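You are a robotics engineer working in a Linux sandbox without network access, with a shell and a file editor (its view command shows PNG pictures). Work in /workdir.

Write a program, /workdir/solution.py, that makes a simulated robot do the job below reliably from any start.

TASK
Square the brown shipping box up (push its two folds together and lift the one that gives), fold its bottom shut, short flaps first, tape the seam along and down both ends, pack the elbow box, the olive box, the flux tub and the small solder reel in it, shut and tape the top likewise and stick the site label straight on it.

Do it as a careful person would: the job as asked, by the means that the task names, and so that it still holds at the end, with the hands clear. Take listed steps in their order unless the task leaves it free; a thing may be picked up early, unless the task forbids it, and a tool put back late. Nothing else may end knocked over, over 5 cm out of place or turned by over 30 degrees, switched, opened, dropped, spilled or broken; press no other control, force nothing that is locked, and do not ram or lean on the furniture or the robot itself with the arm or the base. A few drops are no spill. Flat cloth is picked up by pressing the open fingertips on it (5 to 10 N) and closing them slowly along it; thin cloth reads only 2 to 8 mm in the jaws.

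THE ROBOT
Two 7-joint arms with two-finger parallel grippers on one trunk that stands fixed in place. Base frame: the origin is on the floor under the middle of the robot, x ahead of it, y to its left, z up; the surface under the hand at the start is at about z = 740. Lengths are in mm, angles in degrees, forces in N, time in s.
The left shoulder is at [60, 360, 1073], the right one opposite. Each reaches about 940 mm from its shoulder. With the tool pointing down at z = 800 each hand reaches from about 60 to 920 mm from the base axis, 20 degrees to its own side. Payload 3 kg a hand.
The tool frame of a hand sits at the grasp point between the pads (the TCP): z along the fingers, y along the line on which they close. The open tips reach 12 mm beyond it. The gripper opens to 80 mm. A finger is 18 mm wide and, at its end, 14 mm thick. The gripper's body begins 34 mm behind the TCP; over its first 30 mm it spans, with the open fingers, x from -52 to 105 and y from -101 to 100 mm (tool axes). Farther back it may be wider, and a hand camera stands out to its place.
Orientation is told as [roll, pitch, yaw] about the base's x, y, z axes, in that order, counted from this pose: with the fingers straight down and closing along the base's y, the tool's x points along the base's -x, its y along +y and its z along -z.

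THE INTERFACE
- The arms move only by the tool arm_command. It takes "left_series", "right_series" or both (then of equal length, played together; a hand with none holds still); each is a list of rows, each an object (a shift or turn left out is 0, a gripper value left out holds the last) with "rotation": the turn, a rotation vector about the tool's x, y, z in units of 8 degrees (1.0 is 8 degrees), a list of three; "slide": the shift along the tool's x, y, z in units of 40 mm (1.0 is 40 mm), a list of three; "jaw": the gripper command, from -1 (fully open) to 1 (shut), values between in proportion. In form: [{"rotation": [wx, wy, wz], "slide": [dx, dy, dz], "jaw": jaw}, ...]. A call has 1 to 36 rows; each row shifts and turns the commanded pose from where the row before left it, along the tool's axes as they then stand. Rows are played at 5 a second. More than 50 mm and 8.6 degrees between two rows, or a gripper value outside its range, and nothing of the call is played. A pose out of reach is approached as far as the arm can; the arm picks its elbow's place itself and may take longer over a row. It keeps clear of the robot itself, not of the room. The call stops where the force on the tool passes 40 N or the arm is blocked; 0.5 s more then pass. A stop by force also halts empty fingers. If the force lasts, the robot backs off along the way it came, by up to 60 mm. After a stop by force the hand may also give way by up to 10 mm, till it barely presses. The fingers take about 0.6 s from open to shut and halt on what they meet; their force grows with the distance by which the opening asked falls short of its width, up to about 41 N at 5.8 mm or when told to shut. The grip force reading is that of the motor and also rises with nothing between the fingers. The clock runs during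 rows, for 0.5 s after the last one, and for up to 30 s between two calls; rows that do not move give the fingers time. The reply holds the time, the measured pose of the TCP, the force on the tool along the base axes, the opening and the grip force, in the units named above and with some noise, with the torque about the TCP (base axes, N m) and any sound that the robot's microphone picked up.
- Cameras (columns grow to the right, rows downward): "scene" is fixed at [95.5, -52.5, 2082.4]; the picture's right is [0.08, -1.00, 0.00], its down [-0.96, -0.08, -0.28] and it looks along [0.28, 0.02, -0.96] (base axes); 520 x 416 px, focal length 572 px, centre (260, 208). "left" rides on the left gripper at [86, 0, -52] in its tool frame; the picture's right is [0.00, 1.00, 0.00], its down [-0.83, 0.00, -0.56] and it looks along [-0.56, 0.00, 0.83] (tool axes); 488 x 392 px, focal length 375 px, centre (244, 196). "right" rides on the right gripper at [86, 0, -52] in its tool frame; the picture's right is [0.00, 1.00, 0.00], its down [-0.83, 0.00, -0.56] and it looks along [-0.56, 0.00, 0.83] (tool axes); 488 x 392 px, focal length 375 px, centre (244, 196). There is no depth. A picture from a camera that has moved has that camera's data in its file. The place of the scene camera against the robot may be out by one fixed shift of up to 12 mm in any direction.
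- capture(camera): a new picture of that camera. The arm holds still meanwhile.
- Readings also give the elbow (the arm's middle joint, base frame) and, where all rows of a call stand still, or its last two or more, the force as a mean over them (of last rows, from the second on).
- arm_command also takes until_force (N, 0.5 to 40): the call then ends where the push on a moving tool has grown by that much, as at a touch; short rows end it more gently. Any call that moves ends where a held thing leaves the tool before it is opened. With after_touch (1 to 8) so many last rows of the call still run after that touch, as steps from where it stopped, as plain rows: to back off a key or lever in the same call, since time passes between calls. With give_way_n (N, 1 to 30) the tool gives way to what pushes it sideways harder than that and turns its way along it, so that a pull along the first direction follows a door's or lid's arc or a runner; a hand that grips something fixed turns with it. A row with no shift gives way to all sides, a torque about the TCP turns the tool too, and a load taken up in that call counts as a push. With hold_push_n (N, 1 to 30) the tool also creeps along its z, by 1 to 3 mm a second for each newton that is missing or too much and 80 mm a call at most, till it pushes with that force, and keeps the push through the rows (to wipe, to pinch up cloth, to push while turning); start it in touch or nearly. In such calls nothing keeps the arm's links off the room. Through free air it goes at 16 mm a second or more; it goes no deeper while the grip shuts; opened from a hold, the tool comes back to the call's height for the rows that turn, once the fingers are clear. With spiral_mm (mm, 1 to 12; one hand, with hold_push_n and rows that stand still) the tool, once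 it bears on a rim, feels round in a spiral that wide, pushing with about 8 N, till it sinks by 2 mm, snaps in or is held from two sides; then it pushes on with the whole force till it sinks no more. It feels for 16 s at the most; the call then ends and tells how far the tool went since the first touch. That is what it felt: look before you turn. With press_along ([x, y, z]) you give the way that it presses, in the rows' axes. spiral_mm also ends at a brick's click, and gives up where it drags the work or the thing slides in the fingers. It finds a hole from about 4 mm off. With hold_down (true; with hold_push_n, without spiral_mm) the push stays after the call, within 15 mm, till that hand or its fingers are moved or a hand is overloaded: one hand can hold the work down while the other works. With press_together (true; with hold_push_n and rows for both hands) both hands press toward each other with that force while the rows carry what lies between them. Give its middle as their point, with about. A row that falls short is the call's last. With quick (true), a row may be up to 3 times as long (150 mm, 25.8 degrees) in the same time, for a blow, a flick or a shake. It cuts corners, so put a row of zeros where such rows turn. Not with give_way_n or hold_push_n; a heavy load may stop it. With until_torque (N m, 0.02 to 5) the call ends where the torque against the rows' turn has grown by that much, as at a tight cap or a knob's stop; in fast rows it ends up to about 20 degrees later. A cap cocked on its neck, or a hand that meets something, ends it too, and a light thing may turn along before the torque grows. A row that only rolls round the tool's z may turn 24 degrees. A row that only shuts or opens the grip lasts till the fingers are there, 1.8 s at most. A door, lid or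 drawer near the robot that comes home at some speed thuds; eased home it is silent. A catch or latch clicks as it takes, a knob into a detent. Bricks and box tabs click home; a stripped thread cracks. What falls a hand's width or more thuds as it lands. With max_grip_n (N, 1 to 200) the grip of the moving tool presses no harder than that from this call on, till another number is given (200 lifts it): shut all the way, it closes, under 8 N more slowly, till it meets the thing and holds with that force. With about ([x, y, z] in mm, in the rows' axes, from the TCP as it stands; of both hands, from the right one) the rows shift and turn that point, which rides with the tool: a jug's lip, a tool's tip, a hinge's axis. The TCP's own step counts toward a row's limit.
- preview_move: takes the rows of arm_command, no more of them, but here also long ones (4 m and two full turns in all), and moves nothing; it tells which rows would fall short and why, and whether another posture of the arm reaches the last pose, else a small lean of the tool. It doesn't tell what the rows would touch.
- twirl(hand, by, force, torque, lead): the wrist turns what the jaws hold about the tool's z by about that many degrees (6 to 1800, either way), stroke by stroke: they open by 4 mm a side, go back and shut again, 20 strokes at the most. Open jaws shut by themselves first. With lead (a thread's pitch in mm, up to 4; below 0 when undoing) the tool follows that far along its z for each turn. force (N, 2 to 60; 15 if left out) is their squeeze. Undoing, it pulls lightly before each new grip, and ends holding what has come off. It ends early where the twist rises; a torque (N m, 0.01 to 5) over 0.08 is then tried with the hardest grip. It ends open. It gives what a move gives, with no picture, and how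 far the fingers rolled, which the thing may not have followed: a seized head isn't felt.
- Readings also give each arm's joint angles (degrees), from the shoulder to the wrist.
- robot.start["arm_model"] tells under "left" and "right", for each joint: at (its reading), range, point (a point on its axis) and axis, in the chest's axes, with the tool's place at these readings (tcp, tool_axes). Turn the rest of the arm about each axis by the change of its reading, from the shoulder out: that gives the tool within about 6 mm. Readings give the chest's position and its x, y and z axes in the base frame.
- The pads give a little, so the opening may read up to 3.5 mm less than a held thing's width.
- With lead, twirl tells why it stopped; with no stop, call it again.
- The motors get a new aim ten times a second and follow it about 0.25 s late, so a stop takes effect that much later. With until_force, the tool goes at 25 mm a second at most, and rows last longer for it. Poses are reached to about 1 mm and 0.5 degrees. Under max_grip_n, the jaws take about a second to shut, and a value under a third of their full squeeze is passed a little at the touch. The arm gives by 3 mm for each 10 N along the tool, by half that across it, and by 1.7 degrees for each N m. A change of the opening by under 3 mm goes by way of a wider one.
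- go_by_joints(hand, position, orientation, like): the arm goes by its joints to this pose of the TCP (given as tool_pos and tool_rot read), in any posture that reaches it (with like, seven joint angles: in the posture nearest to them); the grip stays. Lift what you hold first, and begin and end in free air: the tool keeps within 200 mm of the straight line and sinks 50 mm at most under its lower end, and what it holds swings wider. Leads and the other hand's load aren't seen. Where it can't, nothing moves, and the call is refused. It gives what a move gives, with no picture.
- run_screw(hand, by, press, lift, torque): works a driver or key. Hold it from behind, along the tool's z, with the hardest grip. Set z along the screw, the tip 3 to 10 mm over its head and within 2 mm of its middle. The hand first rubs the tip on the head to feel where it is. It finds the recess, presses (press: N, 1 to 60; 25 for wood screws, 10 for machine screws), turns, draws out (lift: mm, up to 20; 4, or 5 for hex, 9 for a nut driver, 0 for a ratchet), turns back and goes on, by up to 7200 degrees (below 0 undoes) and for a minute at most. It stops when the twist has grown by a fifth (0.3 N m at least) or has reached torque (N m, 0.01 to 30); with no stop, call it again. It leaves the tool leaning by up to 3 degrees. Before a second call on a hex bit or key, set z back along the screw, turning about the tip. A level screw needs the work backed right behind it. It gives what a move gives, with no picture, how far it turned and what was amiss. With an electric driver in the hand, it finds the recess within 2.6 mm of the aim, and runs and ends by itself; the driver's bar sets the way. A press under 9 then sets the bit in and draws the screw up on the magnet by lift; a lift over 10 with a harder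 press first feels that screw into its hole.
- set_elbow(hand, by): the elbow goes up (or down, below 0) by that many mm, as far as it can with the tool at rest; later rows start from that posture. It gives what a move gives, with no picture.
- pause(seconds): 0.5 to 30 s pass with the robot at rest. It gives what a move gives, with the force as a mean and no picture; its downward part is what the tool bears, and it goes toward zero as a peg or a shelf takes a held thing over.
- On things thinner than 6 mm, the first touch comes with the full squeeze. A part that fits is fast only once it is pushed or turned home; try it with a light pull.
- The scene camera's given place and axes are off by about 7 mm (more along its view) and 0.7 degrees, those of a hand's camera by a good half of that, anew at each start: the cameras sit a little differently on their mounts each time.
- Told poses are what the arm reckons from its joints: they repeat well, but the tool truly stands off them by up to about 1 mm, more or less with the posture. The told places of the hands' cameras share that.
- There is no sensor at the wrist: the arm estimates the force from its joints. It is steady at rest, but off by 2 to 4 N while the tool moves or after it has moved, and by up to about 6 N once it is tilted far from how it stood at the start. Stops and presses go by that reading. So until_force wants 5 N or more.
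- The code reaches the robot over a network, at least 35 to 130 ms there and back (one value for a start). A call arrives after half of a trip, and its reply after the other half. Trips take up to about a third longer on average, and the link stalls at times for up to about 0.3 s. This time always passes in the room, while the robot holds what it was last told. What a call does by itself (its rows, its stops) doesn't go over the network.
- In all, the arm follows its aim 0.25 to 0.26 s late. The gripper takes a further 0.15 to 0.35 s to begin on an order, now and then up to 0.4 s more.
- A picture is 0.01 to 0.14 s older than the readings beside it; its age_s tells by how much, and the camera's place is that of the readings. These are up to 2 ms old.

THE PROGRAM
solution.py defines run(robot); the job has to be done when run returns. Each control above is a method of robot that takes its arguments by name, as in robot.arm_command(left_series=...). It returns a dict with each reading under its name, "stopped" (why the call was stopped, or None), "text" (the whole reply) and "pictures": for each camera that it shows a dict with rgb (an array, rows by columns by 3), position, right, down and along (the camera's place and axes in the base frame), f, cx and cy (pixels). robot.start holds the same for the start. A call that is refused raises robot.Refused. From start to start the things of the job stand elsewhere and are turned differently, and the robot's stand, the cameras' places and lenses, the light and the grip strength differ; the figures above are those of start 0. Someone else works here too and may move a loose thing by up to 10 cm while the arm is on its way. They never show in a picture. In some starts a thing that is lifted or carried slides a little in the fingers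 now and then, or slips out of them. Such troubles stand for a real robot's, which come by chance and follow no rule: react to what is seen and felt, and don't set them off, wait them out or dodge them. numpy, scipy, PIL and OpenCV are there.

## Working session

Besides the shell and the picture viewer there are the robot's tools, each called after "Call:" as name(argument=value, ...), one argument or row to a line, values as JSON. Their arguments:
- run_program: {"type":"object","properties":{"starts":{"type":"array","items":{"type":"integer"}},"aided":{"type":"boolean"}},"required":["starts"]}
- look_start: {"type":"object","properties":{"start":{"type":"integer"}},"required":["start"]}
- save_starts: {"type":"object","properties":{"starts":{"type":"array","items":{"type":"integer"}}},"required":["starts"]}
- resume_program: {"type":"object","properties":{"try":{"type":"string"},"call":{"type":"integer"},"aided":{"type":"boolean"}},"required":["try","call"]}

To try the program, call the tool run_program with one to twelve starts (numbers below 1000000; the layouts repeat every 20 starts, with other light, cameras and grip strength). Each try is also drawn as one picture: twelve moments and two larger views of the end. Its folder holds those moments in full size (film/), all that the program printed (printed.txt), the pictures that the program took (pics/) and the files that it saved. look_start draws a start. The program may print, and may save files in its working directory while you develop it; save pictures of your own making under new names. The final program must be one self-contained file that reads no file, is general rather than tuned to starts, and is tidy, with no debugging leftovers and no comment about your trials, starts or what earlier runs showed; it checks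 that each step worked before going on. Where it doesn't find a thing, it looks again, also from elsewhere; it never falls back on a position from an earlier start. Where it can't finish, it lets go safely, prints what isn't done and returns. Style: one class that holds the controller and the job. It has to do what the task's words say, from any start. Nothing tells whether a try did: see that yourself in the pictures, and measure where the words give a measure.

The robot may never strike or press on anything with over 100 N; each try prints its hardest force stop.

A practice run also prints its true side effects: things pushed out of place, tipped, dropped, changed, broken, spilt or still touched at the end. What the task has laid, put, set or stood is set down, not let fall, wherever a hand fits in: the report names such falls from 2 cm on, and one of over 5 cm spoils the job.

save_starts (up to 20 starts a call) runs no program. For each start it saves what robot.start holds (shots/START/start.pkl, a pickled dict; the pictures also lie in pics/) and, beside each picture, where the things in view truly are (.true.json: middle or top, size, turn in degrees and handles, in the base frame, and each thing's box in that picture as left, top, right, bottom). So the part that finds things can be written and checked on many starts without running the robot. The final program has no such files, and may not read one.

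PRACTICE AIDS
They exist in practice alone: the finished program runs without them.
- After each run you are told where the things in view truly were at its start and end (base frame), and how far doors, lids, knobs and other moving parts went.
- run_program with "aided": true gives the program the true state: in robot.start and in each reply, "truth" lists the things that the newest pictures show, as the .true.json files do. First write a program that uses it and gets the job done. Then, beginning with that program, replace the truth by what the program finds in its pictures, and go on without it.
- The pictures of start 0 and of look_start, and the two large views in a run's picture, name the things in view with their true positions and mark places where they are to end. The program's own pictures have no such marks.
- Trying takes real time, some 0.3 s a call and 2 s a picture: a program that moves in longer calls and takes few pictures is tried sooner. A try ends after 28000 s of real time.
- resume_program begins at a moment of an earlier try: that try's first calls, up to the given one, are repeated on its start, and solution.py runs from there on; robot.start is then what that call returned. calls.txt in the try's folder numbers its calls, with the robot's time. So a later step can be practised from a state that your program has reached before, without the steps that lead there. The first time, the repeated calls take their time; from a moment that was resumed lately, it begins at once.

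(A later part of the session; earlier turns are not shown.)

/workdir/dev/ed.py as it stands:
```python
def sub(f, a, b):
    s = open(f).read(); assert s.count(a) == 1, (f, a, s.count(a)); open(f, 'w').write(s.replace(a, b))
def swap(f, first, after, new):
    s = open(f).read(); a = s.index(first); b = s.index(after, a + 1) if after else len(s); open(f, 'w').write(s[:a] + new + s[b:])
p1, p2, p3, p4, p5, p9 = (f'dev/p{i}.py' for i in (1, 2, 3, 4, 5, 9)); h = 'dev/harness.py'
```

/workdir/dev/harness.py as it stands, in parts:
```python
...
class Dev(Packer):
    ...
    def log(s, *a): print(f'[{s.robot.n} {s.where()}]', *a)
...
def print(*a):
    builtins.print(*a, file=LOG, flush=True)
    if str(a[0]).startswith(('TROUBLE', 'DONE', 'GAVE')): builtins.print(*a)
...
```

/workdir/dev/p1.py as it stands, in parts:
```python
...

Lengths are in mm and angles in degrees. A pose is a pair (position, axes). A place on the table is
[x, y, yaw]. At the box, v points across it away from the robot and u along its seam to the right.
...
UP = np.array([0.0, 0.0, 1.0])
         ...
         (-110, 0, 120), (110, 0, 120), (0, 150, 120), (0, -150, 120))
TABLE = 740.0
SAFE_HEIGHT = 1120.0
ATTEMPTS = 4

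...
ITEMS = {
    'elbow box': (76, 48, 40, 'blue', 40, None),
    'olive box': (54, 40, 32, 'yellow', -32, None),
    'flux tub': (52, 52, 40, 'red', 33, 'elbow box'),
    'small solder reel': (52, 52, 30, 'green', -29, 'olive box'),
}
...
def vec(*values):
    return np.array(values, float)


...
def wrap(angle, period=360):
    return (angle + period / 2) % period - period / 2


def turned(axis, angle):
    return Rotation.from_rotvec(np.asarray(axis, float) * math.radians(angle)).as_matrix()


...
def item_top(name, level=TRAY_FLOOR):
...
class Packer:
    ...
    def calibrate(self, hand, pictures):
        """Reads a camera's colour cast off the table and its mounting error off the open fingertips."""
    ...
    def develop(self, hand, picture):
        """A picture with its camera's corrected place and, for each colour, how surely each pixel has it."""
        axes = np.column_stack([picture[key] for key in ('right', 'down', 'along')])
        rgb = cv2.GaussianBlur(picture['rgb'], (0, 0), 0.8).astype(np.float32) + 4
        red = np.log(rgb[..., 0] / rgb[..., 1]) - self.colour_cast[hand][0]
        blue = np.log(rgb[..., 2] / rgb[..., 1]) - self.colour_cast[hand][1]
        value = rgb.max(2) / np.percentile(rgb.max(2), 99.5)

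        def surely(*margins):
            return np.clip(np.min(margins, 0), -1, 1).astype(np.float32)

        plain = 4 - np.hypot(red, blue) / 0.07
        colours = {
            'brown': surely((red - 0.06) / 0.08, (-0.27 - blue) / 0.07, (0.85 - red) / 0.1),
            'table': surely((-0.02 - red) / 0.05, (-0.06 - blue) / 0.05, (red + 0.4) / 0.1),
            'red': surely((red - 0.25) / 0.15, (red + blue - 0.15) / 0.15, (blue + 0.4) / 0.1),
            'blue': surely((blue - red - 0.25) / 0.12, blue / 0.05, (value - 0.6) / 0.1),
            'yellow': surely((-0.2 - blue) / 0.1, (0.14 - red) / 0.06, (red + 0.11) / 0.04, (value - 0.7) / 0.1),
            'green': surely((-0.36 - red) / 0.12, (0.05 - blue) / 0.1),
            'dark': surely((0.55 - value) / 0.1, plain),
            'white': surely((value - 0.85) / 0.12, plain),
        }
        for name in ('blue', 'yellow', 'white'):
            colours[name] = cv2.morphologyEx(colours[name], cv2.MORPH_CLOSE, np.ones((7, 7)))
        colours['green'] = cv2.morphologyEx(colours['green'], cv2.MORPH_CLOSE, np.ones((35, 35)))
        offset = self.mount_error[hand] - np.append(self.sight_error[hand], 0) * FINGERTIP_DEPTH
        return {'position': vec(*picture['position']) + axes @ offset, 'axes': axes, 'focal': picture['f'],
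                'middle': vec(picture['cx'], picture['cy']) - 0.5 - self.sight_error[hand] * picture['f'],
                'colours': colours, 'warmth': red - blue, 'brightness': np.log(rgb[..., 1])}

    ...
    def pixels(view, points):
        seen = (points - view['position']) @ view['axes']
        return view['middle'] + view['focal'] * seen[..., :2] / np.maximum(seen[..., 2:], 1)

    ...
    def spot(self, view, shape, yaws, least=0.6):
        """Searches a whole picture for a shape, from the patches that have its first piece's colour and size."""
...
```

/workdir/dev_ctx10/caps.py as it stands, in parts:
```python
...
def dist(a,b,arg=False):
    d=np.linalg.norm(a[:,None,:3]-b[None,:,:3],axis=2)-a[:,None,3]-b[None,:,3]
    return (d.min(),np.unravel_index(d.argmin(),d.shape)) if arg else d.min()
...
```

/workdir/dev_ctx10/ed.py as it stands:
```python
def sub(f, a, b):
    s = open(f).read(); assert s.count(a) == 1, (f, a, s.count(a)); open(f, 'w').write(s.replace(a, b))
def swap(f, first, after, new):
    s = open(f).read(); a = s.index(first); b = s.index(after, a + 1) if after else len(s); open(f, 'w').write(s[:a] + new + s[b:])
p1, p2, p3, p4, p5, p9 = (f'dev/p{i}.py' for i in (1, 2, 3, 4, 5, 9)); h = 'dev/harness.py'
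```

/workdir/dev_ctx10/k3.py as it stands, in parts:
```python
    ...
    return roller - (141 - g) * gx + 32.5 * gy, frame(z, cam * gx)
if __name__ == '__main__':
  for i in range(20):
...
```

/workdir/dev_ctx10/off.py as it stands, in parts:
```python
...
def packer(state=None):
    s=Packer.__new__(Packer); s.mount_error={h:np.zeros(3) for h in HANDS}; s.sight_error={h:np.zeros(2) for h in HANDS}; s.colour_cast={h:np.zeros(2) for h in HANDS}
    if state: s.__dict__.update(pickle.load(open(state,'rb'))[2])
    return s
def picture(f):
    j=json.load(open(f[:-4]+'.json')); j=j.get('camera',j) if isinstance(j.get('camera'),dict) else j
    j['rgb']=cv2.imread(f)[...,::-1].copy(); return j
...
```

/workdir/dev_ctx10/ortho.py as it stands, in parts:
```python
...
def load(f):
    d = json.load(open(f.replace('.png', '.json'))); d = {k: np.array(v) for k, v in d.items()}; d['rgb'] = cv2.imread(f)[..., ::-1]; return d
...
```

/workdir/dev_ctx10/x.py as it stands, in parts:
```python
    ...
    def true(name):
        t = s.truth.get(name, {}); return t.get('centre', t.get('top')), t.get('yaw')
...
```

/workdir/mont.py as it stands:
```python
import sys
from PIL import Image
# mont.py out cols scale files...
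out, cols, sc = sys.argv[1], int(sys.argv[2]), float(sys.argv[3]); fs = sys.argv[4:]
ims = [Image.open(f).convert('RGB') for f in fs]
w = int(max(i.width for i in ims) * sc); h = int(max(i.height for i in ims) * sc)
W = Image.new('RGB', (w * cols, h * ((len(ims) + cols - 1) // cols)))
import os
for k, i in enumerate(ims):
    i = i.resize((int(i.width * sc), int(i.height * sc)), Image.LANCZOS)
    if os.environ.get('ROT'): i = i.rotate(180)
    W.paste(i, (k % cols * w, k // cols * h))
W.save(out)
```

View /workdir/runs/096_start117/film.png

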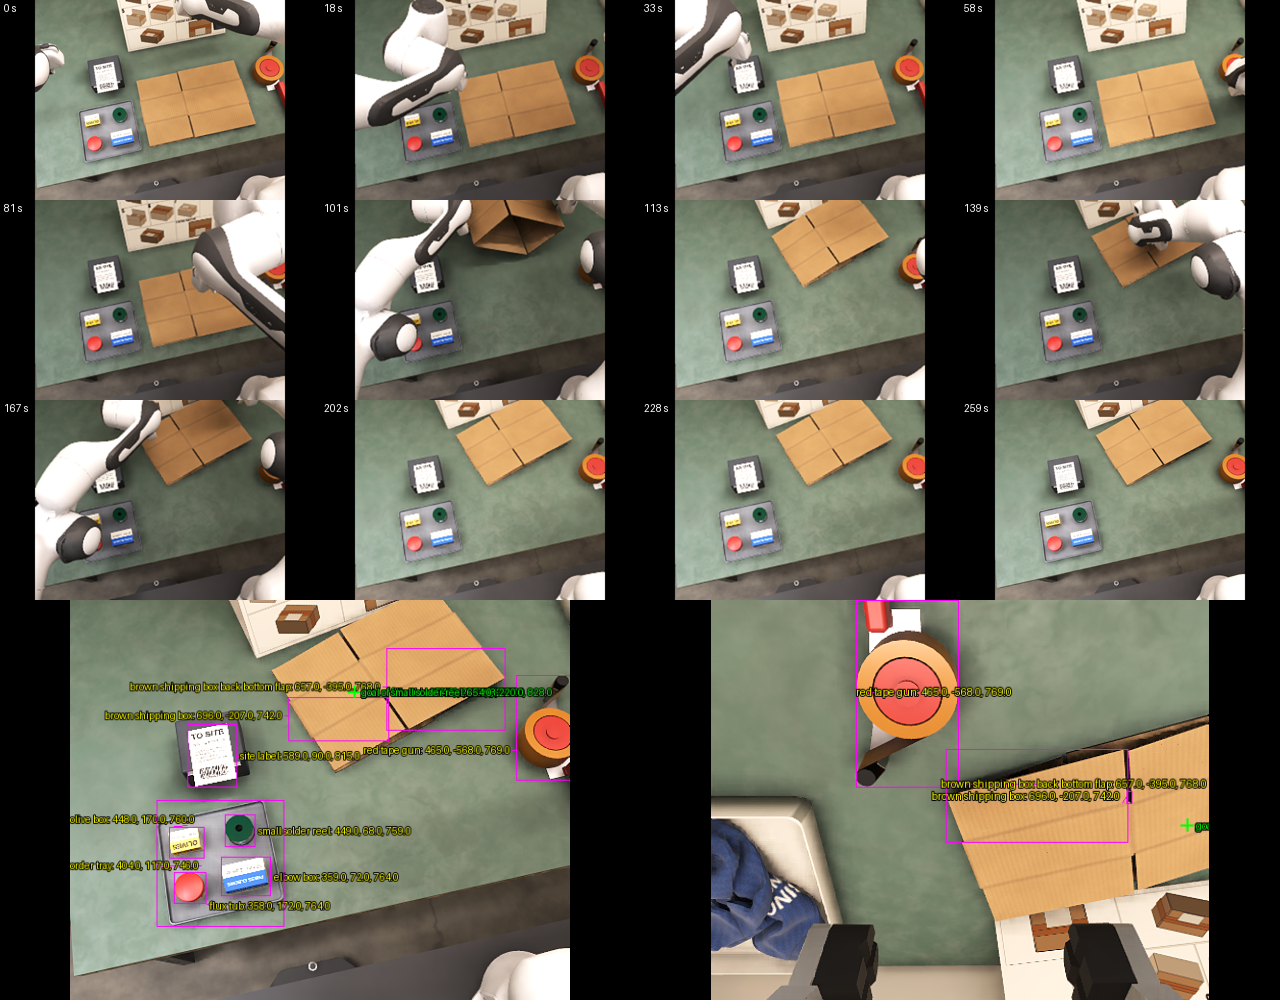

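```bash
cd /workdir && ls runs/096_start117/pics | grep png | head -8 | tr '\n' ' '; python3 mont.py v/m.png 3 0.9 runs/096_start117/pics/00{2_left,3_right}.png runs/096_start111/pics/{002_left,006_left,009_left,012_left}.png; cat dev/off.py; grep -h '^box' runs/089_*/log.txt runs/096_*/log.txt | sed 's/.*work/work/' | cut -c1-30 | tr '\n' ' '
```

```text
000_left.png 000_right.png 000_scene.png 002_left.png 003_right.png 006_left.png 007_right.png 009_left.png # offline helpers: load saved pictures as views
import sys, json, pickle, numpy as np, cv2, glob, os
os.chdir('/workdir')
src=''.join(open(f).read() for f in sorted(glob.glob('dev/p[1-9].py')))
exec(src)
np.set_printoptions(suppress=True, precision=1, linewidth=200)
def packer(state=None):
    s=Packer.__new__(Packer); s.mount_error={h:np.zeros(3) for h in HANDS}; s.sight_error={h:np.zeros(2) for h in HANDS}; s.colour_cast={h:np.zeros(2) for h in HANDS}
    if state: s.__dict__.update(pickle.load(open(state,'rb'))[2])
    return s
def picture(f):
    j=json.load(open(f[:-4]+'.json')); j=j.get('camera',j) if isinstance(j.get('camera'),dict) else j
    j['rgb']=cv2.imread(f)[...,::-1].copy(); return j
def draw(s,f,view,shape,origin,axes,im=None):
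    im=cv2.imread(f) if im is None else im
    for c,ps in shape.items():
        for p in ps:
            cv2.polylines(im,[cv2.convexHull(np.round(s.pixels(view,p@axes.T+origin)*16).astype(np.int32))],True,(255,255,0),1,cv2.LINE_AA,4)
    return im
work [ 521.9 -160.     0. ] mo work [ 490. -160.    0.] mount work [ 490. -160.    0.] mount work [ 490. -160.    0.] mount work [ 490. -160.    0.] mount work [ 490. -160.    0.] mount work [ 490. -160.    0.] mount work [ 490. -160.    0.] mount work [ 490.  -169.9    0. ] mo work [ 490. -160.    0.] mount work [ 490. -160.    0.] mount work [ 490.  -172.8    0. ] mo work [ 490.  -183.7    0. ] mo work [ 521.8 -160.     0. ] mo work [ 520.7 -160.     0. ] mo work [ 490. -200.    0.] mount work [ 490. -160.    0.] mount work [ 490. -160.    0.] mount work [ 490. -160.    0.] mount work [ 490. -160.    0.] mount work [ 846. -160.    0.] mount 
```

View /workdir/v/m.png

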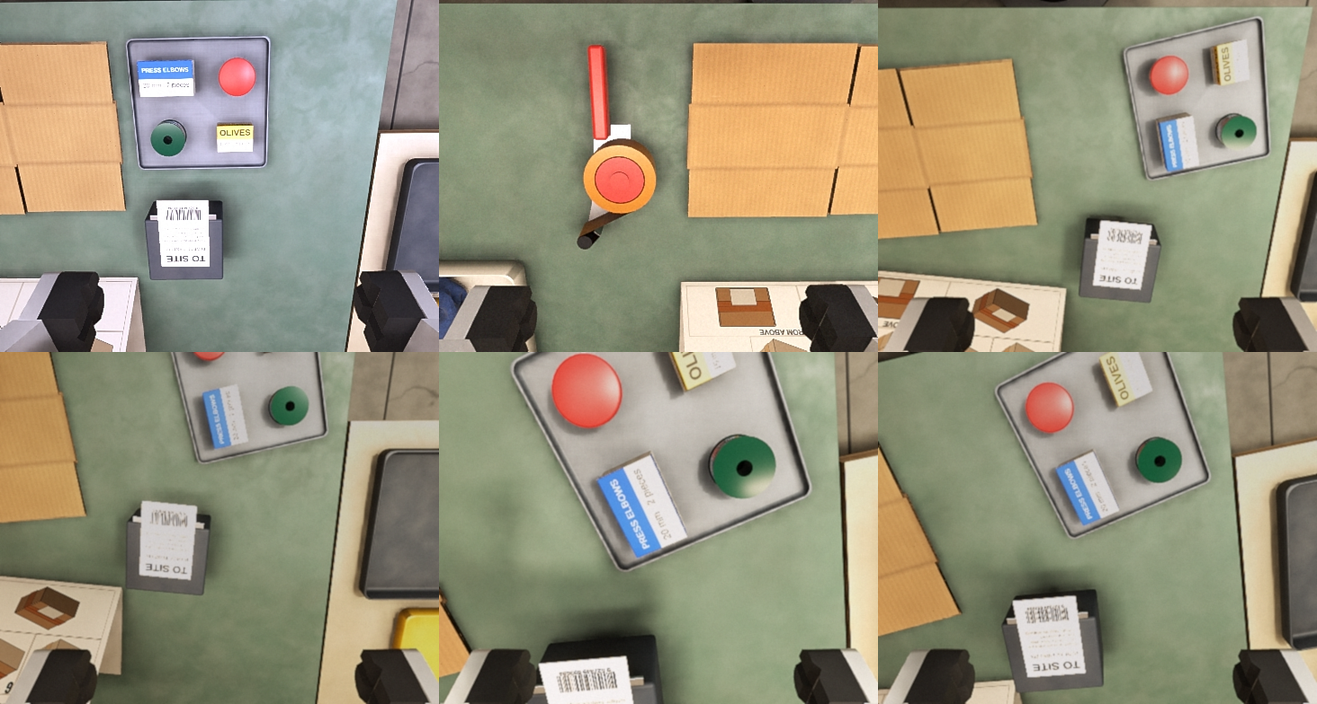

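```bash
cd /workdir && sed -n '/def calibrate/,/bright = /p' dev/p1.py; ls shots; ls shots/0 shots/0/pics; python3 - <<'E'
import pickle
for r in ['096_start117']:
    import glob; print(glob.glob(f'runs/{r}/state*'))
    s=pickle.load(open(f'runs/{r}/state1.pkl','rb'))[2]; print(s['colour_cast'])
E
```

```text
    def calibrate(self, hand, pictures):
        """Reads a camera's colour cast off the table and its mounting error off the open fingertips."""
        rgb = cv2.GaussianBlur(pictures[-1]['rgb'], (0, 0), 1.2) + 4.0
        red, blue = np.log(rgb[..., 0] / rgb[..., 1]), np.log(rgb[..., 2] / rgb[..., 1])
        table = (red < 0.08) & (blue > -0.42) & (red + blue < -0.2) & (rgb[..., 1] > 60)
        if table.mean() > 0.05:
            self.colour_cast[hand] = vec(np.median(red[table]) + 0.13, np.median(blue[table]) + 0.18)
        bright = np.max([cv2.GaussianBlur(picture['rgb'], (0, 0), 0.8).max(2) for picture in pictures], 0)[270:]
0
1
10
11
12
13
14
15
16
17
18
19
2
3
4
5
6
7
8
9
shots/0:
pics
start.pkl

shots/0/pics:
000_left.json
000_left.png
000_left.true.json
000_right.json
000_right.png
000_right.true.json
000_scene.json
000_scene.png
000_scene.true.json
['runs/096_start117/state1.pkl', 'runs/096_start117/state0.pkl']
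{'left': array([0., 0.]), 'right': array([ 0.06032008, -0.01370688])}
```

Call:
save_starts(
  starts=[300,301,302,303,304,305,306,307,308,309,310,311,312,313,314,315,316,317,318,319],
)

```text
shots/300: start.pkl, pics/000_scene.true.json, pics/000_right.true.json, pics/000_left.true.json
shots/301: start.pkl, pics/000_scene.true.json, pics/000_right.true.json, pics/000_left.true.json
shots/302: start.pkl, pics/000_scene.true.json, pics/000_right.true.json, pics/000_left.true.json
shots/303: start.pkl, pics/000_scene.true.json, pics/000_right.true.json, pics/000_left.true.json
shots/304: start.pkl, pics/000_scene.true.json, pics/000_right.true.json, pics/000_left.true.json
shots/305: start.pkl, pics/000_scene.true.json, pics/000_right.true.json, pics/000_left.true.json
shots/306: start.pkl, pics/000_scene.true.json, pics/000_right.true.json, pics/000_left.true.json
shots/307: start.pkl, pics/000_scene.true.json, pics/000_right.true.json, pics/000_left.true.json
shots/308: start.pkl, pics/000_scene.true.json, pics/000_right.true.json, pics/000_left.true.json
shots/309: start.pkl, pics/000_scene.true.json, pics/000_right.true.json, pics/000_left.true.json
shots/310: start.pkl, pics/000_scene.true.json, pics/000_right.true.json, pics/000_left.true.json
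shots/311: start.pkl, pics/000_scene.true.json, pics/000_right.true.json, pics/000_left.true.json
shots/312: start.pkl, pics/000_scene.true.json, pics/000_right.true.json, pics/000_left.true.json
shots/313: start.pkl, pics/000_scene.true.json, pics/000_right.true.json, pics/000_left.true.json
shots/314: start.pkl, pics/000_scene.true.json, pics/000_right.true.json, pics/000_left.true.json
shots/315: start.pkl, pics/000_scene.true.json, pics/000_right.true.json, pics/000_left.true.json
shots/316: start.pkl, pics/000_scene.true.json, pics/000_right.true.json, pics/000_left.true.json
shots/317: start.pkl, pics/000_scene.true.json, pics/000_right.true.json, pics/000_left.true.json
shots/318: start.pkl, pics/000_scene.true.json, pics/000_right.true.json, pics/000_left.true.json
shots/319: start.pkl, pics/000_scene.true.json, pics/000_right.true.json, pics/000_left.true.json
```

Call:
save_starts(
  starts=[320,321,322,323,324,325,326,327,328,329,330,331,332,333,334,335,336,337,338,339],
)

```text
shots/320: start.pkl, pics/000_scene.true.json, pics/000_right.true.json, pics/000_left.true.json
shots/321: start.pkl, pics/000_scene.true.json, pics/000_right.true.json, pics/000_left.true.json
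shots/322: start.pkl, pics/000_scene.true.json, pics/000_right.true.json, pics/000_left.true.json
shots/323: start.pkl, pics/000_scene.true.json, pics/000_right.true.json, pics/000_left.true.json
shots/324: start.pkl, pics/000_scene.true.json, pics/000_right.true.json, pics/000_left.true.json
shots/325: start.pkl, pics/000_scene.true.json, pics/000_right.true.json, pics/000_left.true.json
shots/326: start.pkl, pics/000_scene.true.json, pics/000_right.true.json, pics/000_left.true.json
shots/327: start.pkl, pics/000_scene.true.json, pics/000_right.true.json, pics/000_left.true.json
shots/328: start.pkl, pics/000_scene.true.json, pics/000_right.true.json, pics/000_left.true.json
shots/329: start.pkl, pics/000_scene.true.json, pics/000_right.true.json, pics/000_left.true.json
shots/330: start.pkl, pics/000_scene.true.json, pics/000_right.true.json, pics/000_left.true.json
shots/331: start.pkl, pics/000_scene.true.json, pics/000_right.true.json, pics/000_left.true.json
shots/332: start.pkl, pics/000_scene.true.json, pics/000_right.true.json, pics/000_left.true.json
shots/333: start.pkl, pics/000_scene.true.json, pics/000_right.true.json, pics/000_left.true.json
shots/334: start.pkl, pics/000_scene.true.json, pics/000_right.true.json, pics/000_left.true.json
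shots/335: start.pkl, pics/000_scene.true.json, pics/000_right.true.json, pics/000_left.true.json
shots/336: start.pkl, pics/000_scene.true.json, pics/000_right.true.json, pics/000_left.true.json
shots/337: start.pkl, pics/000_scene.true.json, pics/000_right.true.json, pics/000_left.true.json
shots/338: start.pkl, pics/000_scene.true.json, pics/000_right.true.json, pics/000_left.true.json
shots/339: start.pkl, pics/000_scene.true.json, pics/000_right.true.json, pics/000_left.true.json
```

Call:
save_starts(
  starts=[340,341,342,343,344,345,346,347,348,349,350,351,352,353,354,355,356,357,358,359],
)

```text
shots/340: start.pkl, pics/000_scene.true.json, pics/000_right.true.json, pics/000_left.true.json
shots/341: start.pkl, pics/000_scene.true.json, pics/000_right.true.json, pics/000_left.true.json
shots/342: start.pkl, pics/000_scene.true.json, pics/000_right.true.json, pics/000_left.true.json
shots/343: start.pkl, pics/000_scene.true.json, pics/000_right.true.json, pics/000_left.true.json
shots/344: start.pkl, pics/000_scene.true.json, pics/000_right.true.json, pics/000_left.true.json
shots/345: start.pkl, pics/000_scene.true.json, pics/000_right.true.json, pics/000_left.true.json
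shots/346: start.pkl, pics/000_scene.true.json, pics/000_right.true.json, pics/000_left.true.json
shots/347: start.pkl, pics/000_scene.true.json, pics/000_right.true.json, pics/000_left.true.json
shots/348: start.pkl, pics/000_scene.true.json, pics/000_right.true.json, pics/000_left.true.json
shots/349: start.pkl, pics/000_scene.true.json, pics/000_right.true.json, pics/000_left.true.json
shots/350: start.pkl, pics/000_scene.true.json, pics/000_right.true.json, pics/000_left.true.json
shots/351: start.pkl, pics/000_scene.true.json, pics/000_right.true.json, pics/000_left.true.json
shots/352: start.pkl, pics/000_scene.true.json, pics/000_right.true.json, pics/000_left.true.json
shots/353: start.pkl, pics/000_scene.true.json, pics/000_right.true.json, pics/000_left.true.json
shots/354: start.pkl, pics/000_scene.true.json, pics/000_right.true.json, pics/000_left.true.json
shots/355: start.pkl, pics/000_scene.true.json, pics/000_right.true.json, pics/000_left.true.json
shots/356: start.pkl, pics/000_scene.true.json, pics/000_right.true.json, pics/000_left.true.json
shots/357: start.pkl, pics/000_scene.true.json, pics/000_right.true.json, pics/000_left.true.json
shots/358: start.pkl, pics/000_scene.true.json, pics/000_right.true.json, pics/000_left.true.json
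shots/359: start.pkl, pics/000_scene.true.json, pics/000_right.true.json, pics/000_left.true.json
```

```bash
cd /workdir && python3 mont.py v/m.png 8 0.4 shots/3[0-3]?/pics/000_left.png; python3 -c "
import json; print(json.load(open('shots/300/pics/000_left.true.json')))" | cut -c1-700
```

```text
{'time_s': 0.0, 'things': [{'name': 'elbow box', 'centre': [354.0, 299.0, 764.0], 'size': [76.0, 48.0, 40.0], 'yaw': 6.0, 'tilt': 0, 'foot_top_z': [744.0, 784.0]}, {'name': 'brown shipping box inside', 'top': [384.0, -153.0, 828.0], 'size': [228.0, 158.0], 'yaw': -73.0}, {'name': 'olive box', 'centre': [461.0, 220.0, 760.0], 'size': [54.0, 40.0, 32.0], 'yaw': 6.0, 'tilt': 0, 'foot_top_z': [744.0, 776.0], 'box': [218, 0, 279, 29]}, {'name': 'flux tub', 'centre': [454.0, 310.0, 764.0], 'size': [52.0, 52.0, 40.0], 'yaw': 6.0, 'tilt': 0, 'foot_top_z': [744.0, 784.0], 'box': [353, 0, 415, 15]}, {'name': 'small solder reel', 'centre': [359.0, 209.0, 759.0], 'size': [52.0, 50.0, 30.0], 'yaw': 6.0, 
```

View /workdir/v/m.png

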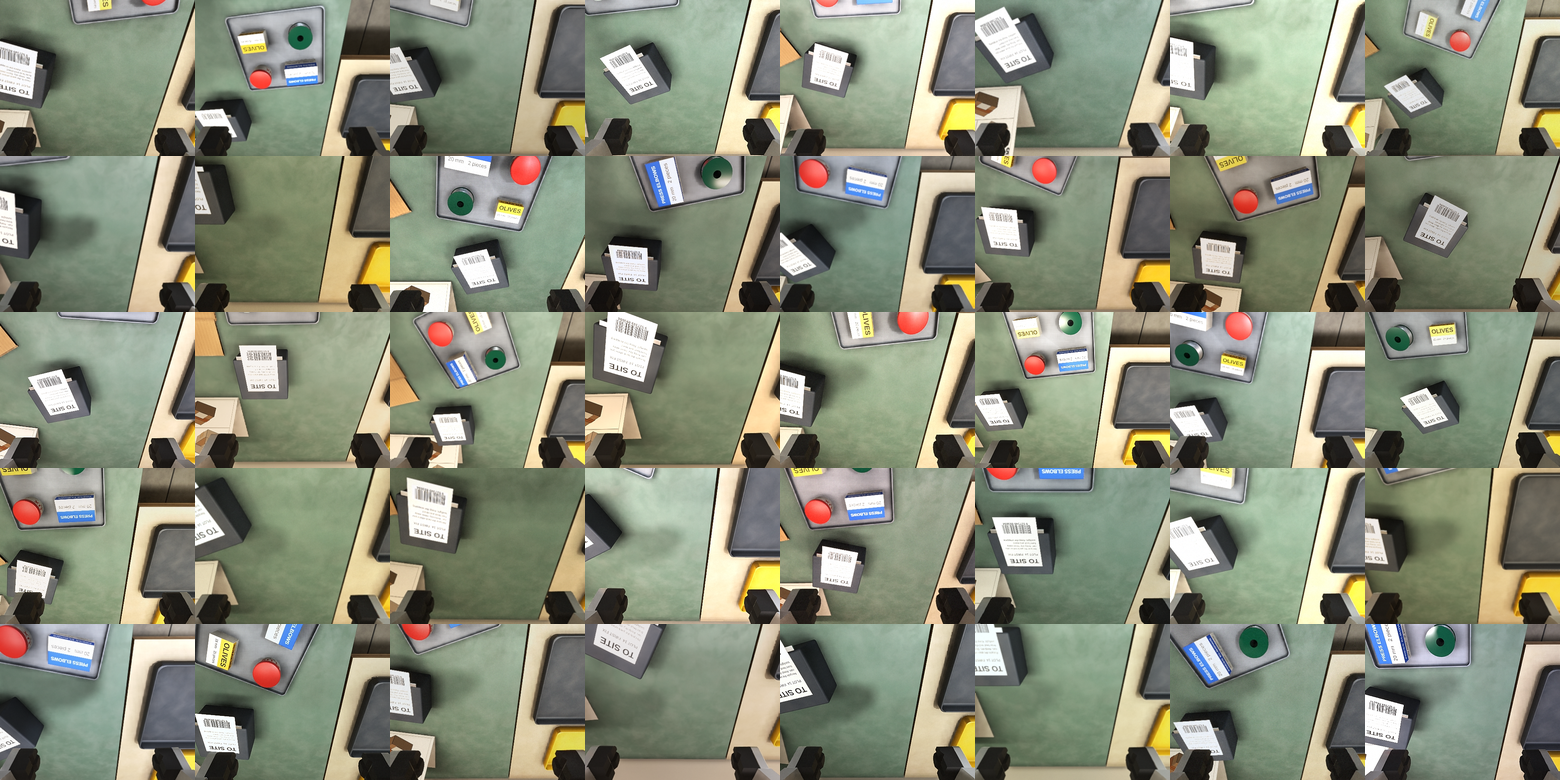

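```bash
cd /workdir && cat > dev/c1.py <<'E'
exec(open('dev/off.py').read())
from scipy.ndimage import gaussian_filter
def mode(rgb):
    rgb = cv2.GaussianBlur(rgb, (0, 0), 1.2) + 4.0
    red, blue = np.log(rgb[..., 0] / rgb[..., 1]), np.log(rgb[..., 2] / rgb[..., 1])
    ok = (rgb[...,1] > 50) & (rgb.max(2) < 250)
    H, a, b = np.histogram2d(red[ok], blue[ok], 100, [[-0.6, 0.4], [-0.7, 0.3]])
    i, j = np.unravel_index(gaussian_filter(H, 2).argmax(), H.shape)
    m = ok & (np.hypot(red - a[i], blue - b[j]) < 0.05)
    return a[i], b[j], np.median(rgb[...,1][m]), m.mean()
out=[]
for d in sorted(glob.glob('shots/*')):
    p = picture(d + '/pics/000_left.png'); r = mode(p['rgb'])
    g = p['rgb'].astype(float); noise = (g[...,1]-cv2.medianBlur(p['rgb'],3)[...,1]).std()
    out.append((int(d[6:]), *r, np.percentile(p['rgb'].max(2),99.5), noise))
out=np.array(out); np.set_printoptions(precision=2)
print(np.percentile(out[:,1:],[0,5,25,50,75,95,100],axis=0))
for k in (1,2,3): print(out[np.argsort(out[:,k])][[0,1,2,-3,-2,-1]][:,[0,1,2,3]].tolist().__repr__()[:0], [(int(o[0]),round(o[k],2)) for o in out[np.argsort(out[:,k])][[0,1,2,-3,-2,-1]]])
E
python3 dev/c1.py; python3 mont.py v/m.png 8 0.4 shots/3[0-3]?/pics/000_right.png
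```

```text
[[ -0.26  -0.31 116.     0.21 209.     1.32]
 [ -0.18  -0.27 123.8    0.24 233.9    1.53]
 [ -0.14  -0.22 133.     0.37 255.     2.74]
 [ -0.12  -0.18 143.5    0.42 255.     4.26]
 [ -0.09  -0.15 156.25   0.49 255.     7.06]
 [ -0.01  -0.02 183.35   0.58 255.    10.91]
 [  0.01   0.11 202.     0.6  255.    13.37]]
 [(1, np.float64(-0.26)), (0, np.float64(-0.2)), (351, np.float64(-0.2)), (341, np.float64(0.0)), (324, np.float64(0.01)), (321, np.float64(0.01))]
 [(331, np.float64(-0.31)), (309, np.float64(-0.3)), (314, np.float64(-0.29)), (344, np.float64(-0.01)), (322, np.float64(0.04)), (14, np.float64(0.11))]
 [(17, np.float64(116.0)), (326, np.float64(118.0)), (346, np.float64(118.0)), (327, np.float64(192.0)), (347, np.float64(194.0)), (306, np.float64(202.0))]
```

View /workdir/v/m.png

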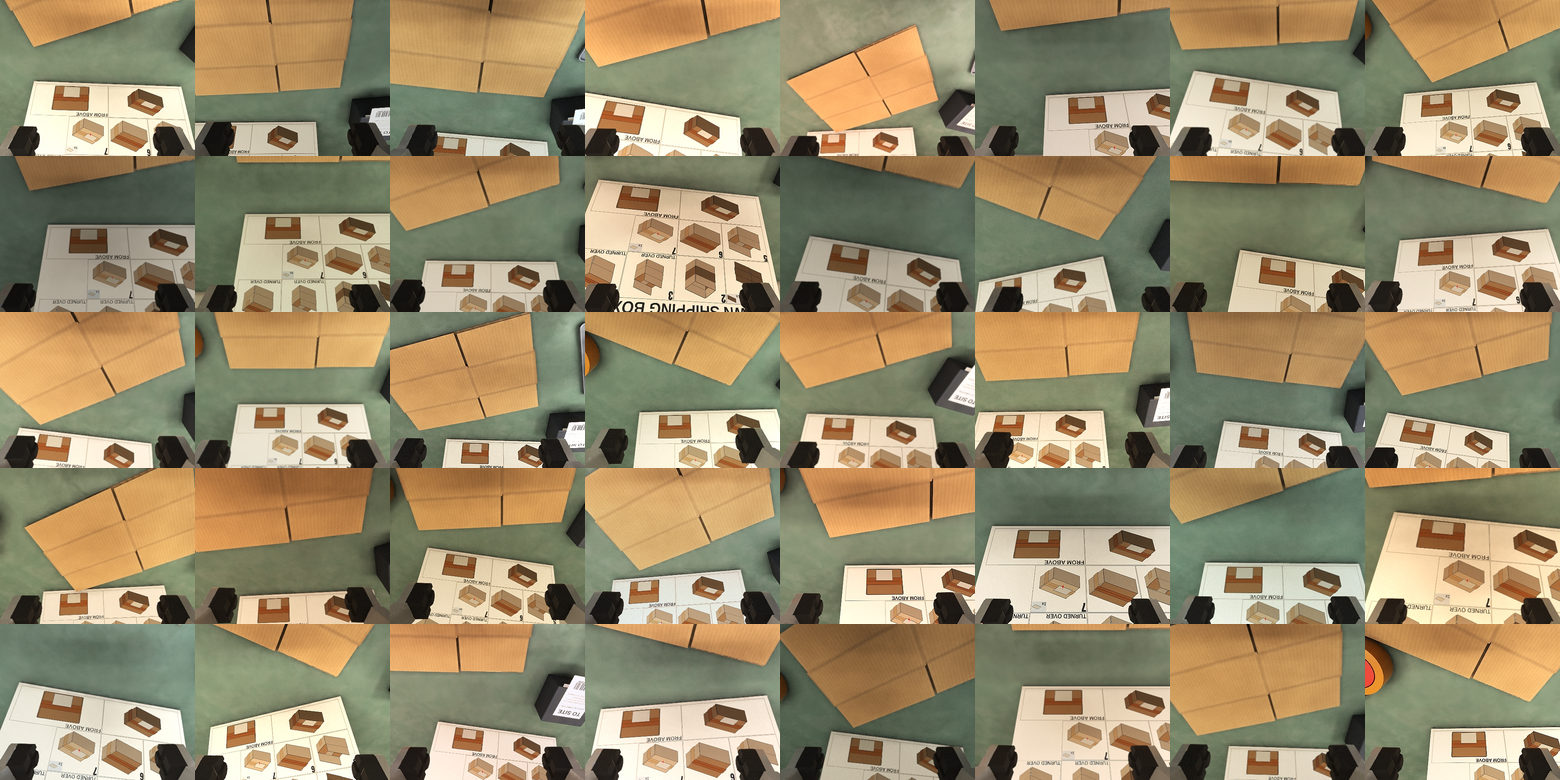

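```bash
cd /workdir && python3 - <<'E'
exec(open('dev/ed.py').read())
sub(p1, """        table = (red < 0.08) & (blue > -0.42) & (red + blue < -0.2) & (rgb[..., 1] > 60)
        if table.mean() > 0.05:
            self.colour_cast[hand] = vec(np.median(red[table]) + 0.13, np.median(blue[table]) + 0.18)
""", """        tints = np.column_stack([red.ravel(), blue.ravel()])[((red < 0.1) & (rgb[..., 1] > 60)).ravel()]
        table = np.median(tints, 0)
        for _ in range(3):
            table = np.median(tints[np.linalg.norm(tints - table, axis=1) < 0.12], 0)
        self.colour_cast[hand] = table - TABLE_TINT
""")
sub(p1, "TABLE = 740.0\n", "TABLE = 740.0\nTABLE_TINT = (-0.13, -0.18)\n")
E
cat > dev/c2.py <<'E'
exec(open('dev/off.py').read())
def truth(layout):
    T={}
    for c in ('scene','left','right'):
        for d in glob.glob('shots/*'):
            if int(d[6:])%20==layout:
                for t in json.load(open(f'{d}/pics/000_{c}.true.json'))['things']: T.setdefault(t['name'],t)
    return T
TR={k:truth(k) for k in range(20)}
def sets():
    """(tag, layout, packer, [left pictures before the box is packed])"""
    seen=set()
    for d in sorted(glob.glob('runs/0[6-9]?_start*')+glob.glob('runs/1??_start*'))[::-1]:
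        n=int(d.split('start')[1]); fs=sorted(glob.glob(d+'/pics/*_left.png'))
        if n in seen or len(fs)<3 or not fs[1].endswith('002_left.png'): continue
        seen.add(n); s=packer(); s.calibrate('left',[picture(f) for f in fs[:2]]); s.calibrate('left',[picture(f) for f in fs[:3]])
        yield str(n), n%20, s, fs
    for d in sorted(glob.glob('shots/3??')):
        f=d+'/pics/000_left.png'; s=packer(); s.calibrate('left',[picture(f)]); yield d[6:], int(d[6:])%20, s, [f]
def tops(name):
    for tag,lay,s,fs in sets():
        t=TR[lay][name]; c=vec(*t['centre']); c[2]=t['foot_top_z'][1]
        for f in fs:
            p=picture(f); view=s.develop('left',p); px=s.pixels(view,c); d=np.linalg.norm(view['position']-c); m=375*40/d
            if m<px[0]<488-m and m<px[1]<300: yield tag,f,s,p,view,c,t['yaw'],d
if __name__=='__main__':
    name=sys.argv[1]; tiles=[]
    for tag,f,s,p,view,c,yaw,d in tops(name):
        place=s.spot(view,item_top(name),range(0,360,15))
        ok=place is not None and math.dist(place[:2],c[:2])<14
        g=np.stack(np.meshgrid(np.arange(-45,45),np.arange(-45,45)),-1).reshape(-1,2)
        pts=c+np.column_stack([g,np.zeros(len(g))])@turned(UP,yaw).T; px=s.pixels(view,pts).reshape(90,90,2).astype(np.float32)
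        im=cv2.remap(p['rgb'][...,::-1].copy(),px[...,0],px[...,1],cv2.INTER_LINEAR)
        mask=cv2.remap(view['colours'][ITEMS[name][3]],px[...,0],px[...,1],cv2.INTER_LINEAR)
        if not ok or len(sys.argv)>2:
            im=np.vstack([im,cv2.cvtColor(((mask+1)*127).astype(np.uint8),cv2.COLOR_GRAY2BGR)])
            cv2.putText(im,f'{tag} {f[-12:-9]} {d:.0f}',(0,100),0,0.33,(0,255,255)); tiles.append(im)
        tiles_n=globals().get('N',0); N=tiles_n+1
    print(len(tiles),'of',N); tiles=tiles[:68]; tiles+=[tiles[0]*0]*(-len(tiles)%17)
    cv2.imwrite('v/m.png',np.vstack([np.hstack(tiles[i:i+17]) for i in range(0,len(tiles),17)]))
E
time python3 dev/c2.py 'olive box'
```

```text
63 of 178
real	0m30.682s
user	0m30.132s
sys	0m1.025s
```

View /workdir/v/m.png

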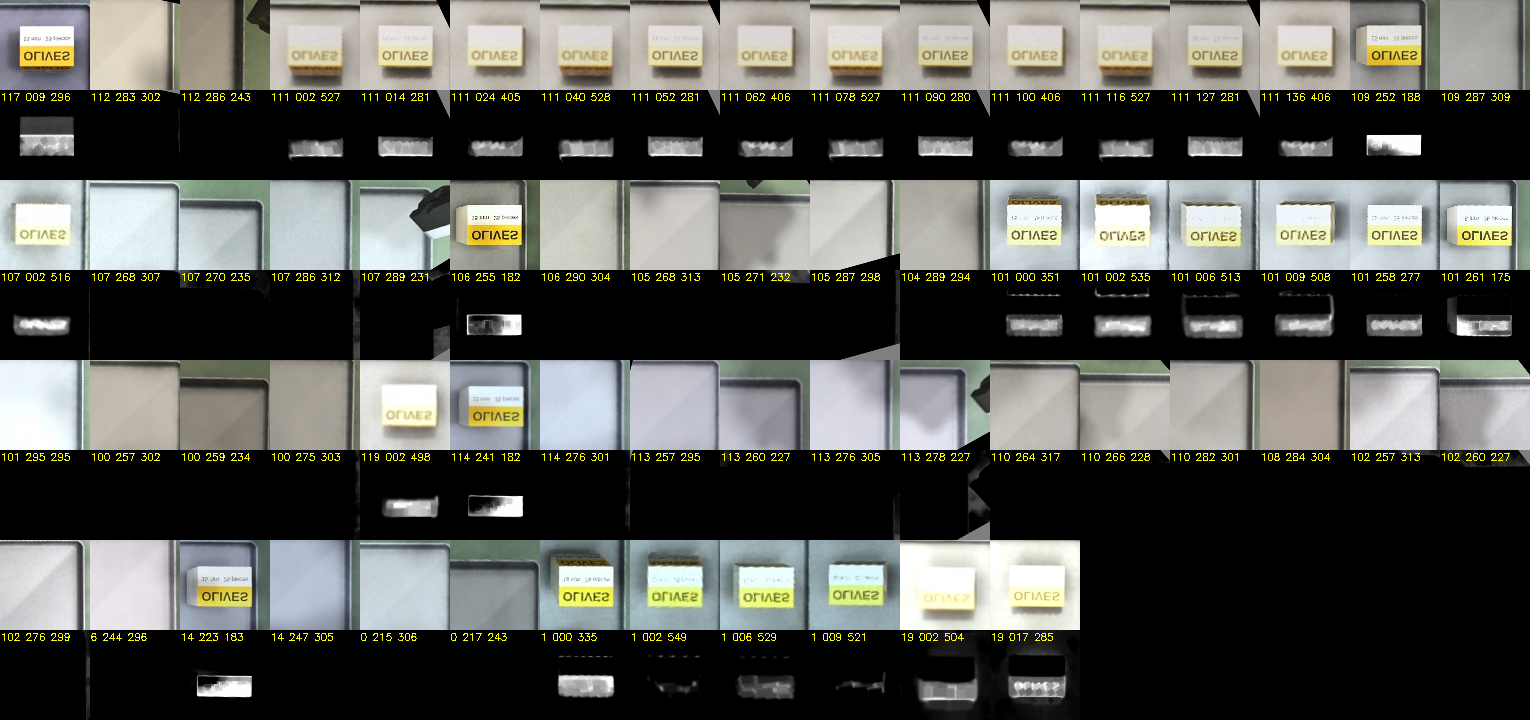

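```bash
cd /workdir && python3 - <<'E'
exec(open('dev/ed.py').read())
swap(p1, "        rgb = cv2.GaussianBlur(picture['rgb'], (0, 0), 0.8).astype(np.float32) + 4", "        def surely", """        gains = np.exp(-np.insert(self.colour_cast[hand], 1, 0))
        rgb = np.minimum((cv2.GaussianBlur(picture['rgb'], (0, 0), 0.8) + 4.0) * gains, 259 * gains.min())
        red, blue = np.log(rgb[..., 0] / rgb[..., 1]), np.log(rgb[..., 2] / rgb[..., 1])
        value = rgb.max(2) / np.percentile(rgb.max(2), 99.5)

""")
sub(p1, """            'yellow': surely((-0.2 - blue) / 0.1, (0.14 - red) / 0.06, (red + 0.11) / 0.04, (value - 0.7) / 0.1),
""", """            'yellow': surely((-0.1 - blue) / 0.08, (0.04 - 0.25 * blue - red) / 0.06, (red + 0.11) / 0.05,
                             (value - 0.6) / 0.1),
""")
sub(p1, "'white': surely((value - 0.85) / 0.12, plain)", "'white': surely((value - 0.6) / 0.38, plain)")
s=open('dev/c2.py').read()
s=s.replace("        if not ok or","        c_=im[30:60,25:65].astype(float)\n        if c_.std((0,1)).max()<7 and np.ptp(c_.mean((0,1)))<50: continue\n        if ok: E.append(np.append(place[:2]-c[:2],wrap(place[2]-yaw,180)))\n        if not ok or").replace("tiles=[]\n","tiles=[]; E=[]\n").replace("print(len(tiles),'of',N);","print(name,len(tiles),'of',N,'err',np.mean(E,0),np.std(E,0),np.abs(E).max(0)); tiles=tiles or [np.zeros((180,90,3),np.uint8)];").replace("'v/m.png'","f'v/{name.split()[0]}.png'").replace("f'{tag} {f[-12:-9]} {d:.0f}'","f'{tag} {f[-12:-9]} {d:.0f}'+'!'*(place is not None)")
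open('dev/c2.py','w').write(s)
E
for n in 'olive box' 'elbow box' 'flux tub' 'small solder reel'; do python3 dev/c2.py "$n" & done; wait; python3 -c "
import cv2,numpy as np
cv2.imwrite('v/m.png',np.vstack([cv2.imread(f'v/{n}.png') for n in ('olive','elbow','flux','small')]))"
```

```text
flux tub 7 of 181 err [-1.1  0.3 19.1] [ 2.1  1.9 62.6] [ 9.3  5.7 89.9]
small solder reel 59 of 181 err [-0.3  0.4 -3.2] [ 1.8  2.6 60. ] [ 6.4  8.8 89.7]
elbow box 12 of 194 err [-0.4  0.6  0.2] [1.8 1.7 0.5] [12.2  6.8  1.8]
olive box 20 of 161 err [-0.5 -0.3  0. ] [2.1 2.  0.7] [7.  8.1 2.1]
```

View /workdir/v/m.png

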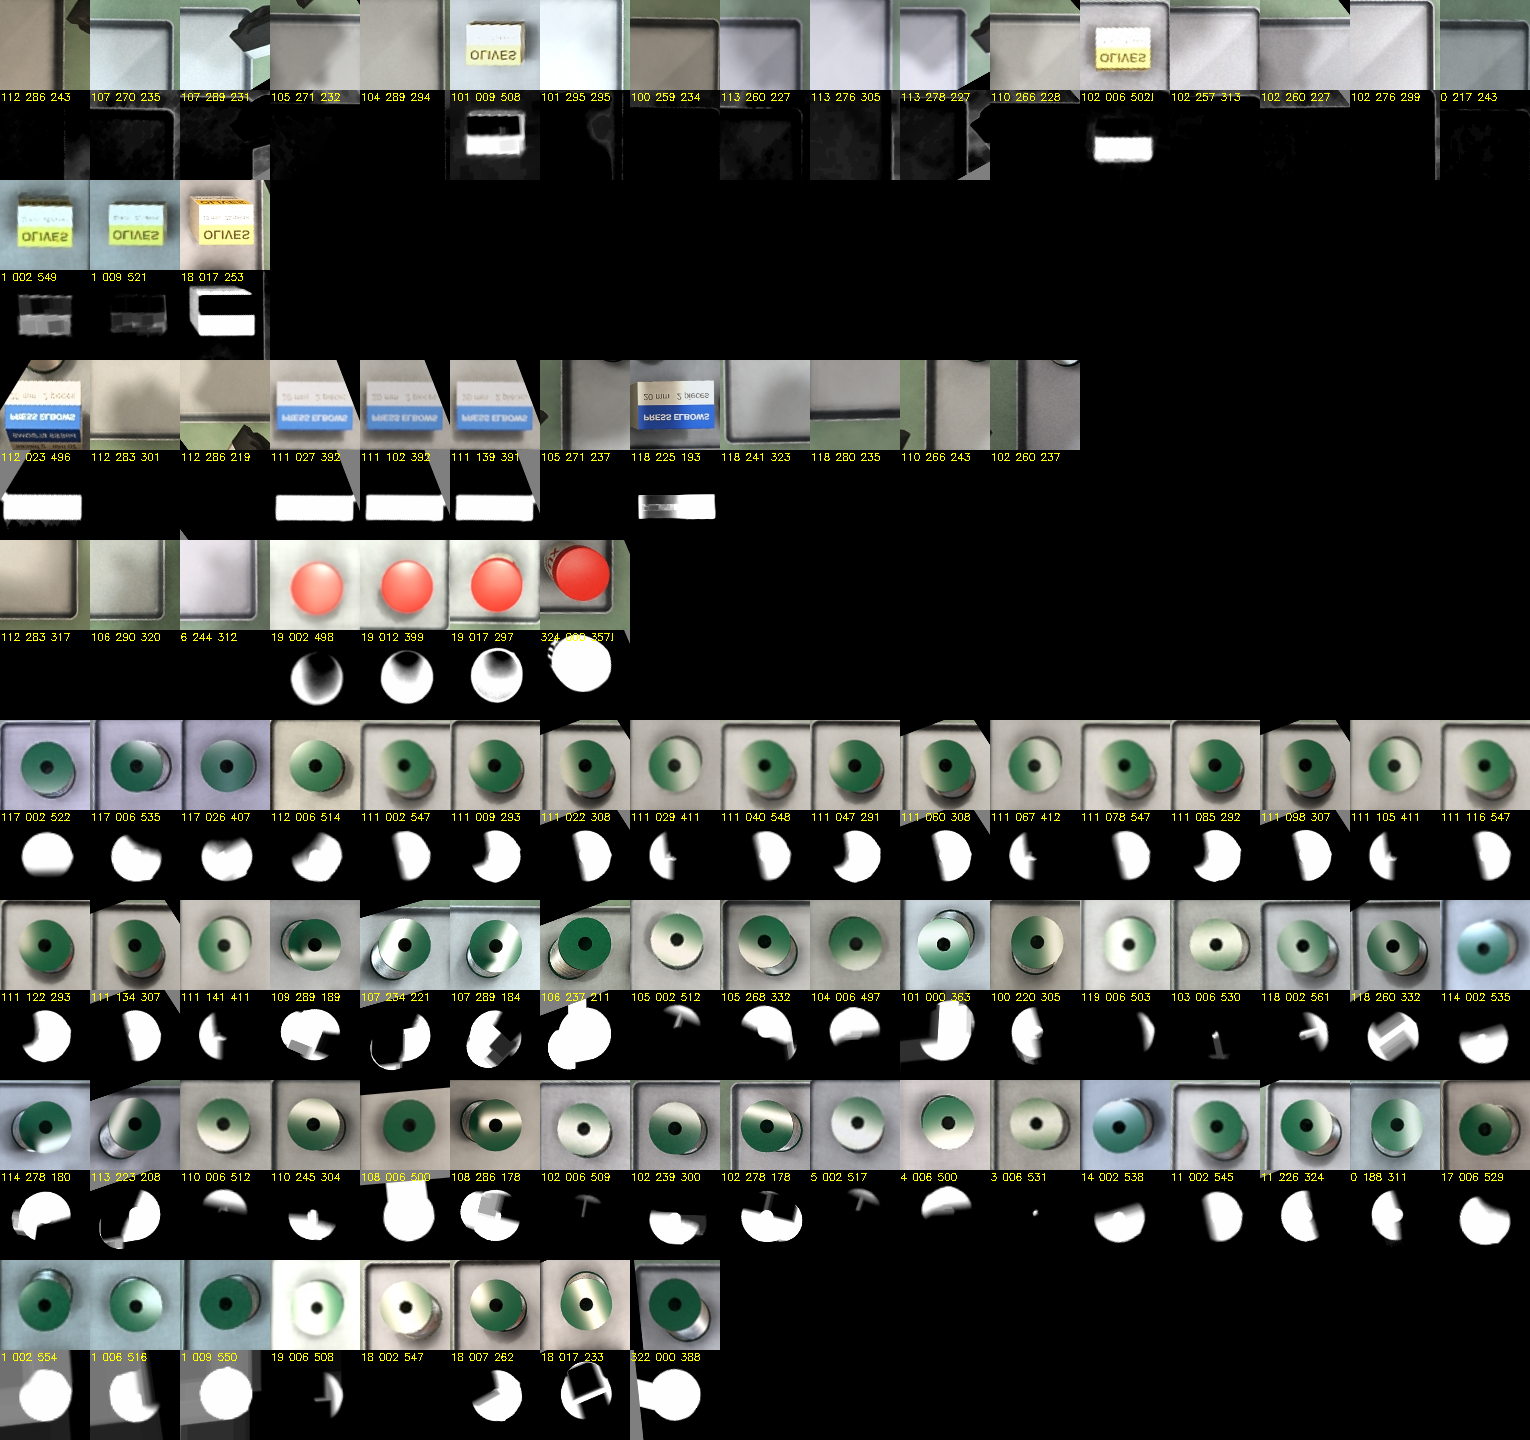

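```bash
cd /workdir && cat > dev/c3.py <<'E'
__name__='x'; exec(open('dev/c2.py').read())
fs_=[]
for tag,lay,s,fs in sets():
    if len(fs)>1:
        cs=[]
        for f in fs[:4]:
            q=packer(); q.calibrate('left',[picture(f)]); cs.append(q.colour_cast['left'])
        if np.ptp(cs,axis=0).max()>0.04 or tag in('1','19'): print(tag,np.round(cs,2).tolist())
        if tag in ('1','19','108'): fs_+=fs[1:3]
os.system('python3 mont.py v/m.png 3 0.8 '+' '.join(fs_))
E
python3 dev/c3.py
```

```text
107 [[-0.04, 0.01], [-0.03, 0.04], [-0.03, 0.03], [-0.04, -0.0]]
104 [[0.02, -0.06], [0.2, -0.02], [0.02, -0.06], [0.03, -0.07]]
101 [[-0.03, 0.04], [0.14, 0.1], [0.11, 0.08], [-0.02, 0.04]]
118 [[0.01, -0.0], [0.01, 0.0], [0.01, -0.0], [0.03, -0.05]]
113 [[0.0, 0.07], [0.02, 0.09], [0.01, 0.08], [0.02, 0.03]]
110 [[0.02, -0.05], [0.03, -0.03], [0.03, -0.04], [0.04, -0.08]]
4 [[0.05, -0.01], [0.06, 0.01], [0.06, 0.01], [0.07, -0.03]]
3 [[0.02, -0.04], [0.03, -0.03], [0.03, -0.04], [0.04, -0.08]]
6 [[0.04, 0.03], [0.04, 0.06], [0.04, 0.04], [0.05, 0.0]]
0 [[-0.06, 0.02], [-0.05, 0.04], [-0.05, 0.03], [-0.03, -0.01]]
1 [[-0.13, 0.02], [0.07, 0.07], [0.07, 0.07], [-0.11, 0.02]]
19 [[-0.0, -0.06], [0.02, -0.03], [0.12, 0.06], [0.0, -0.05]]
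```

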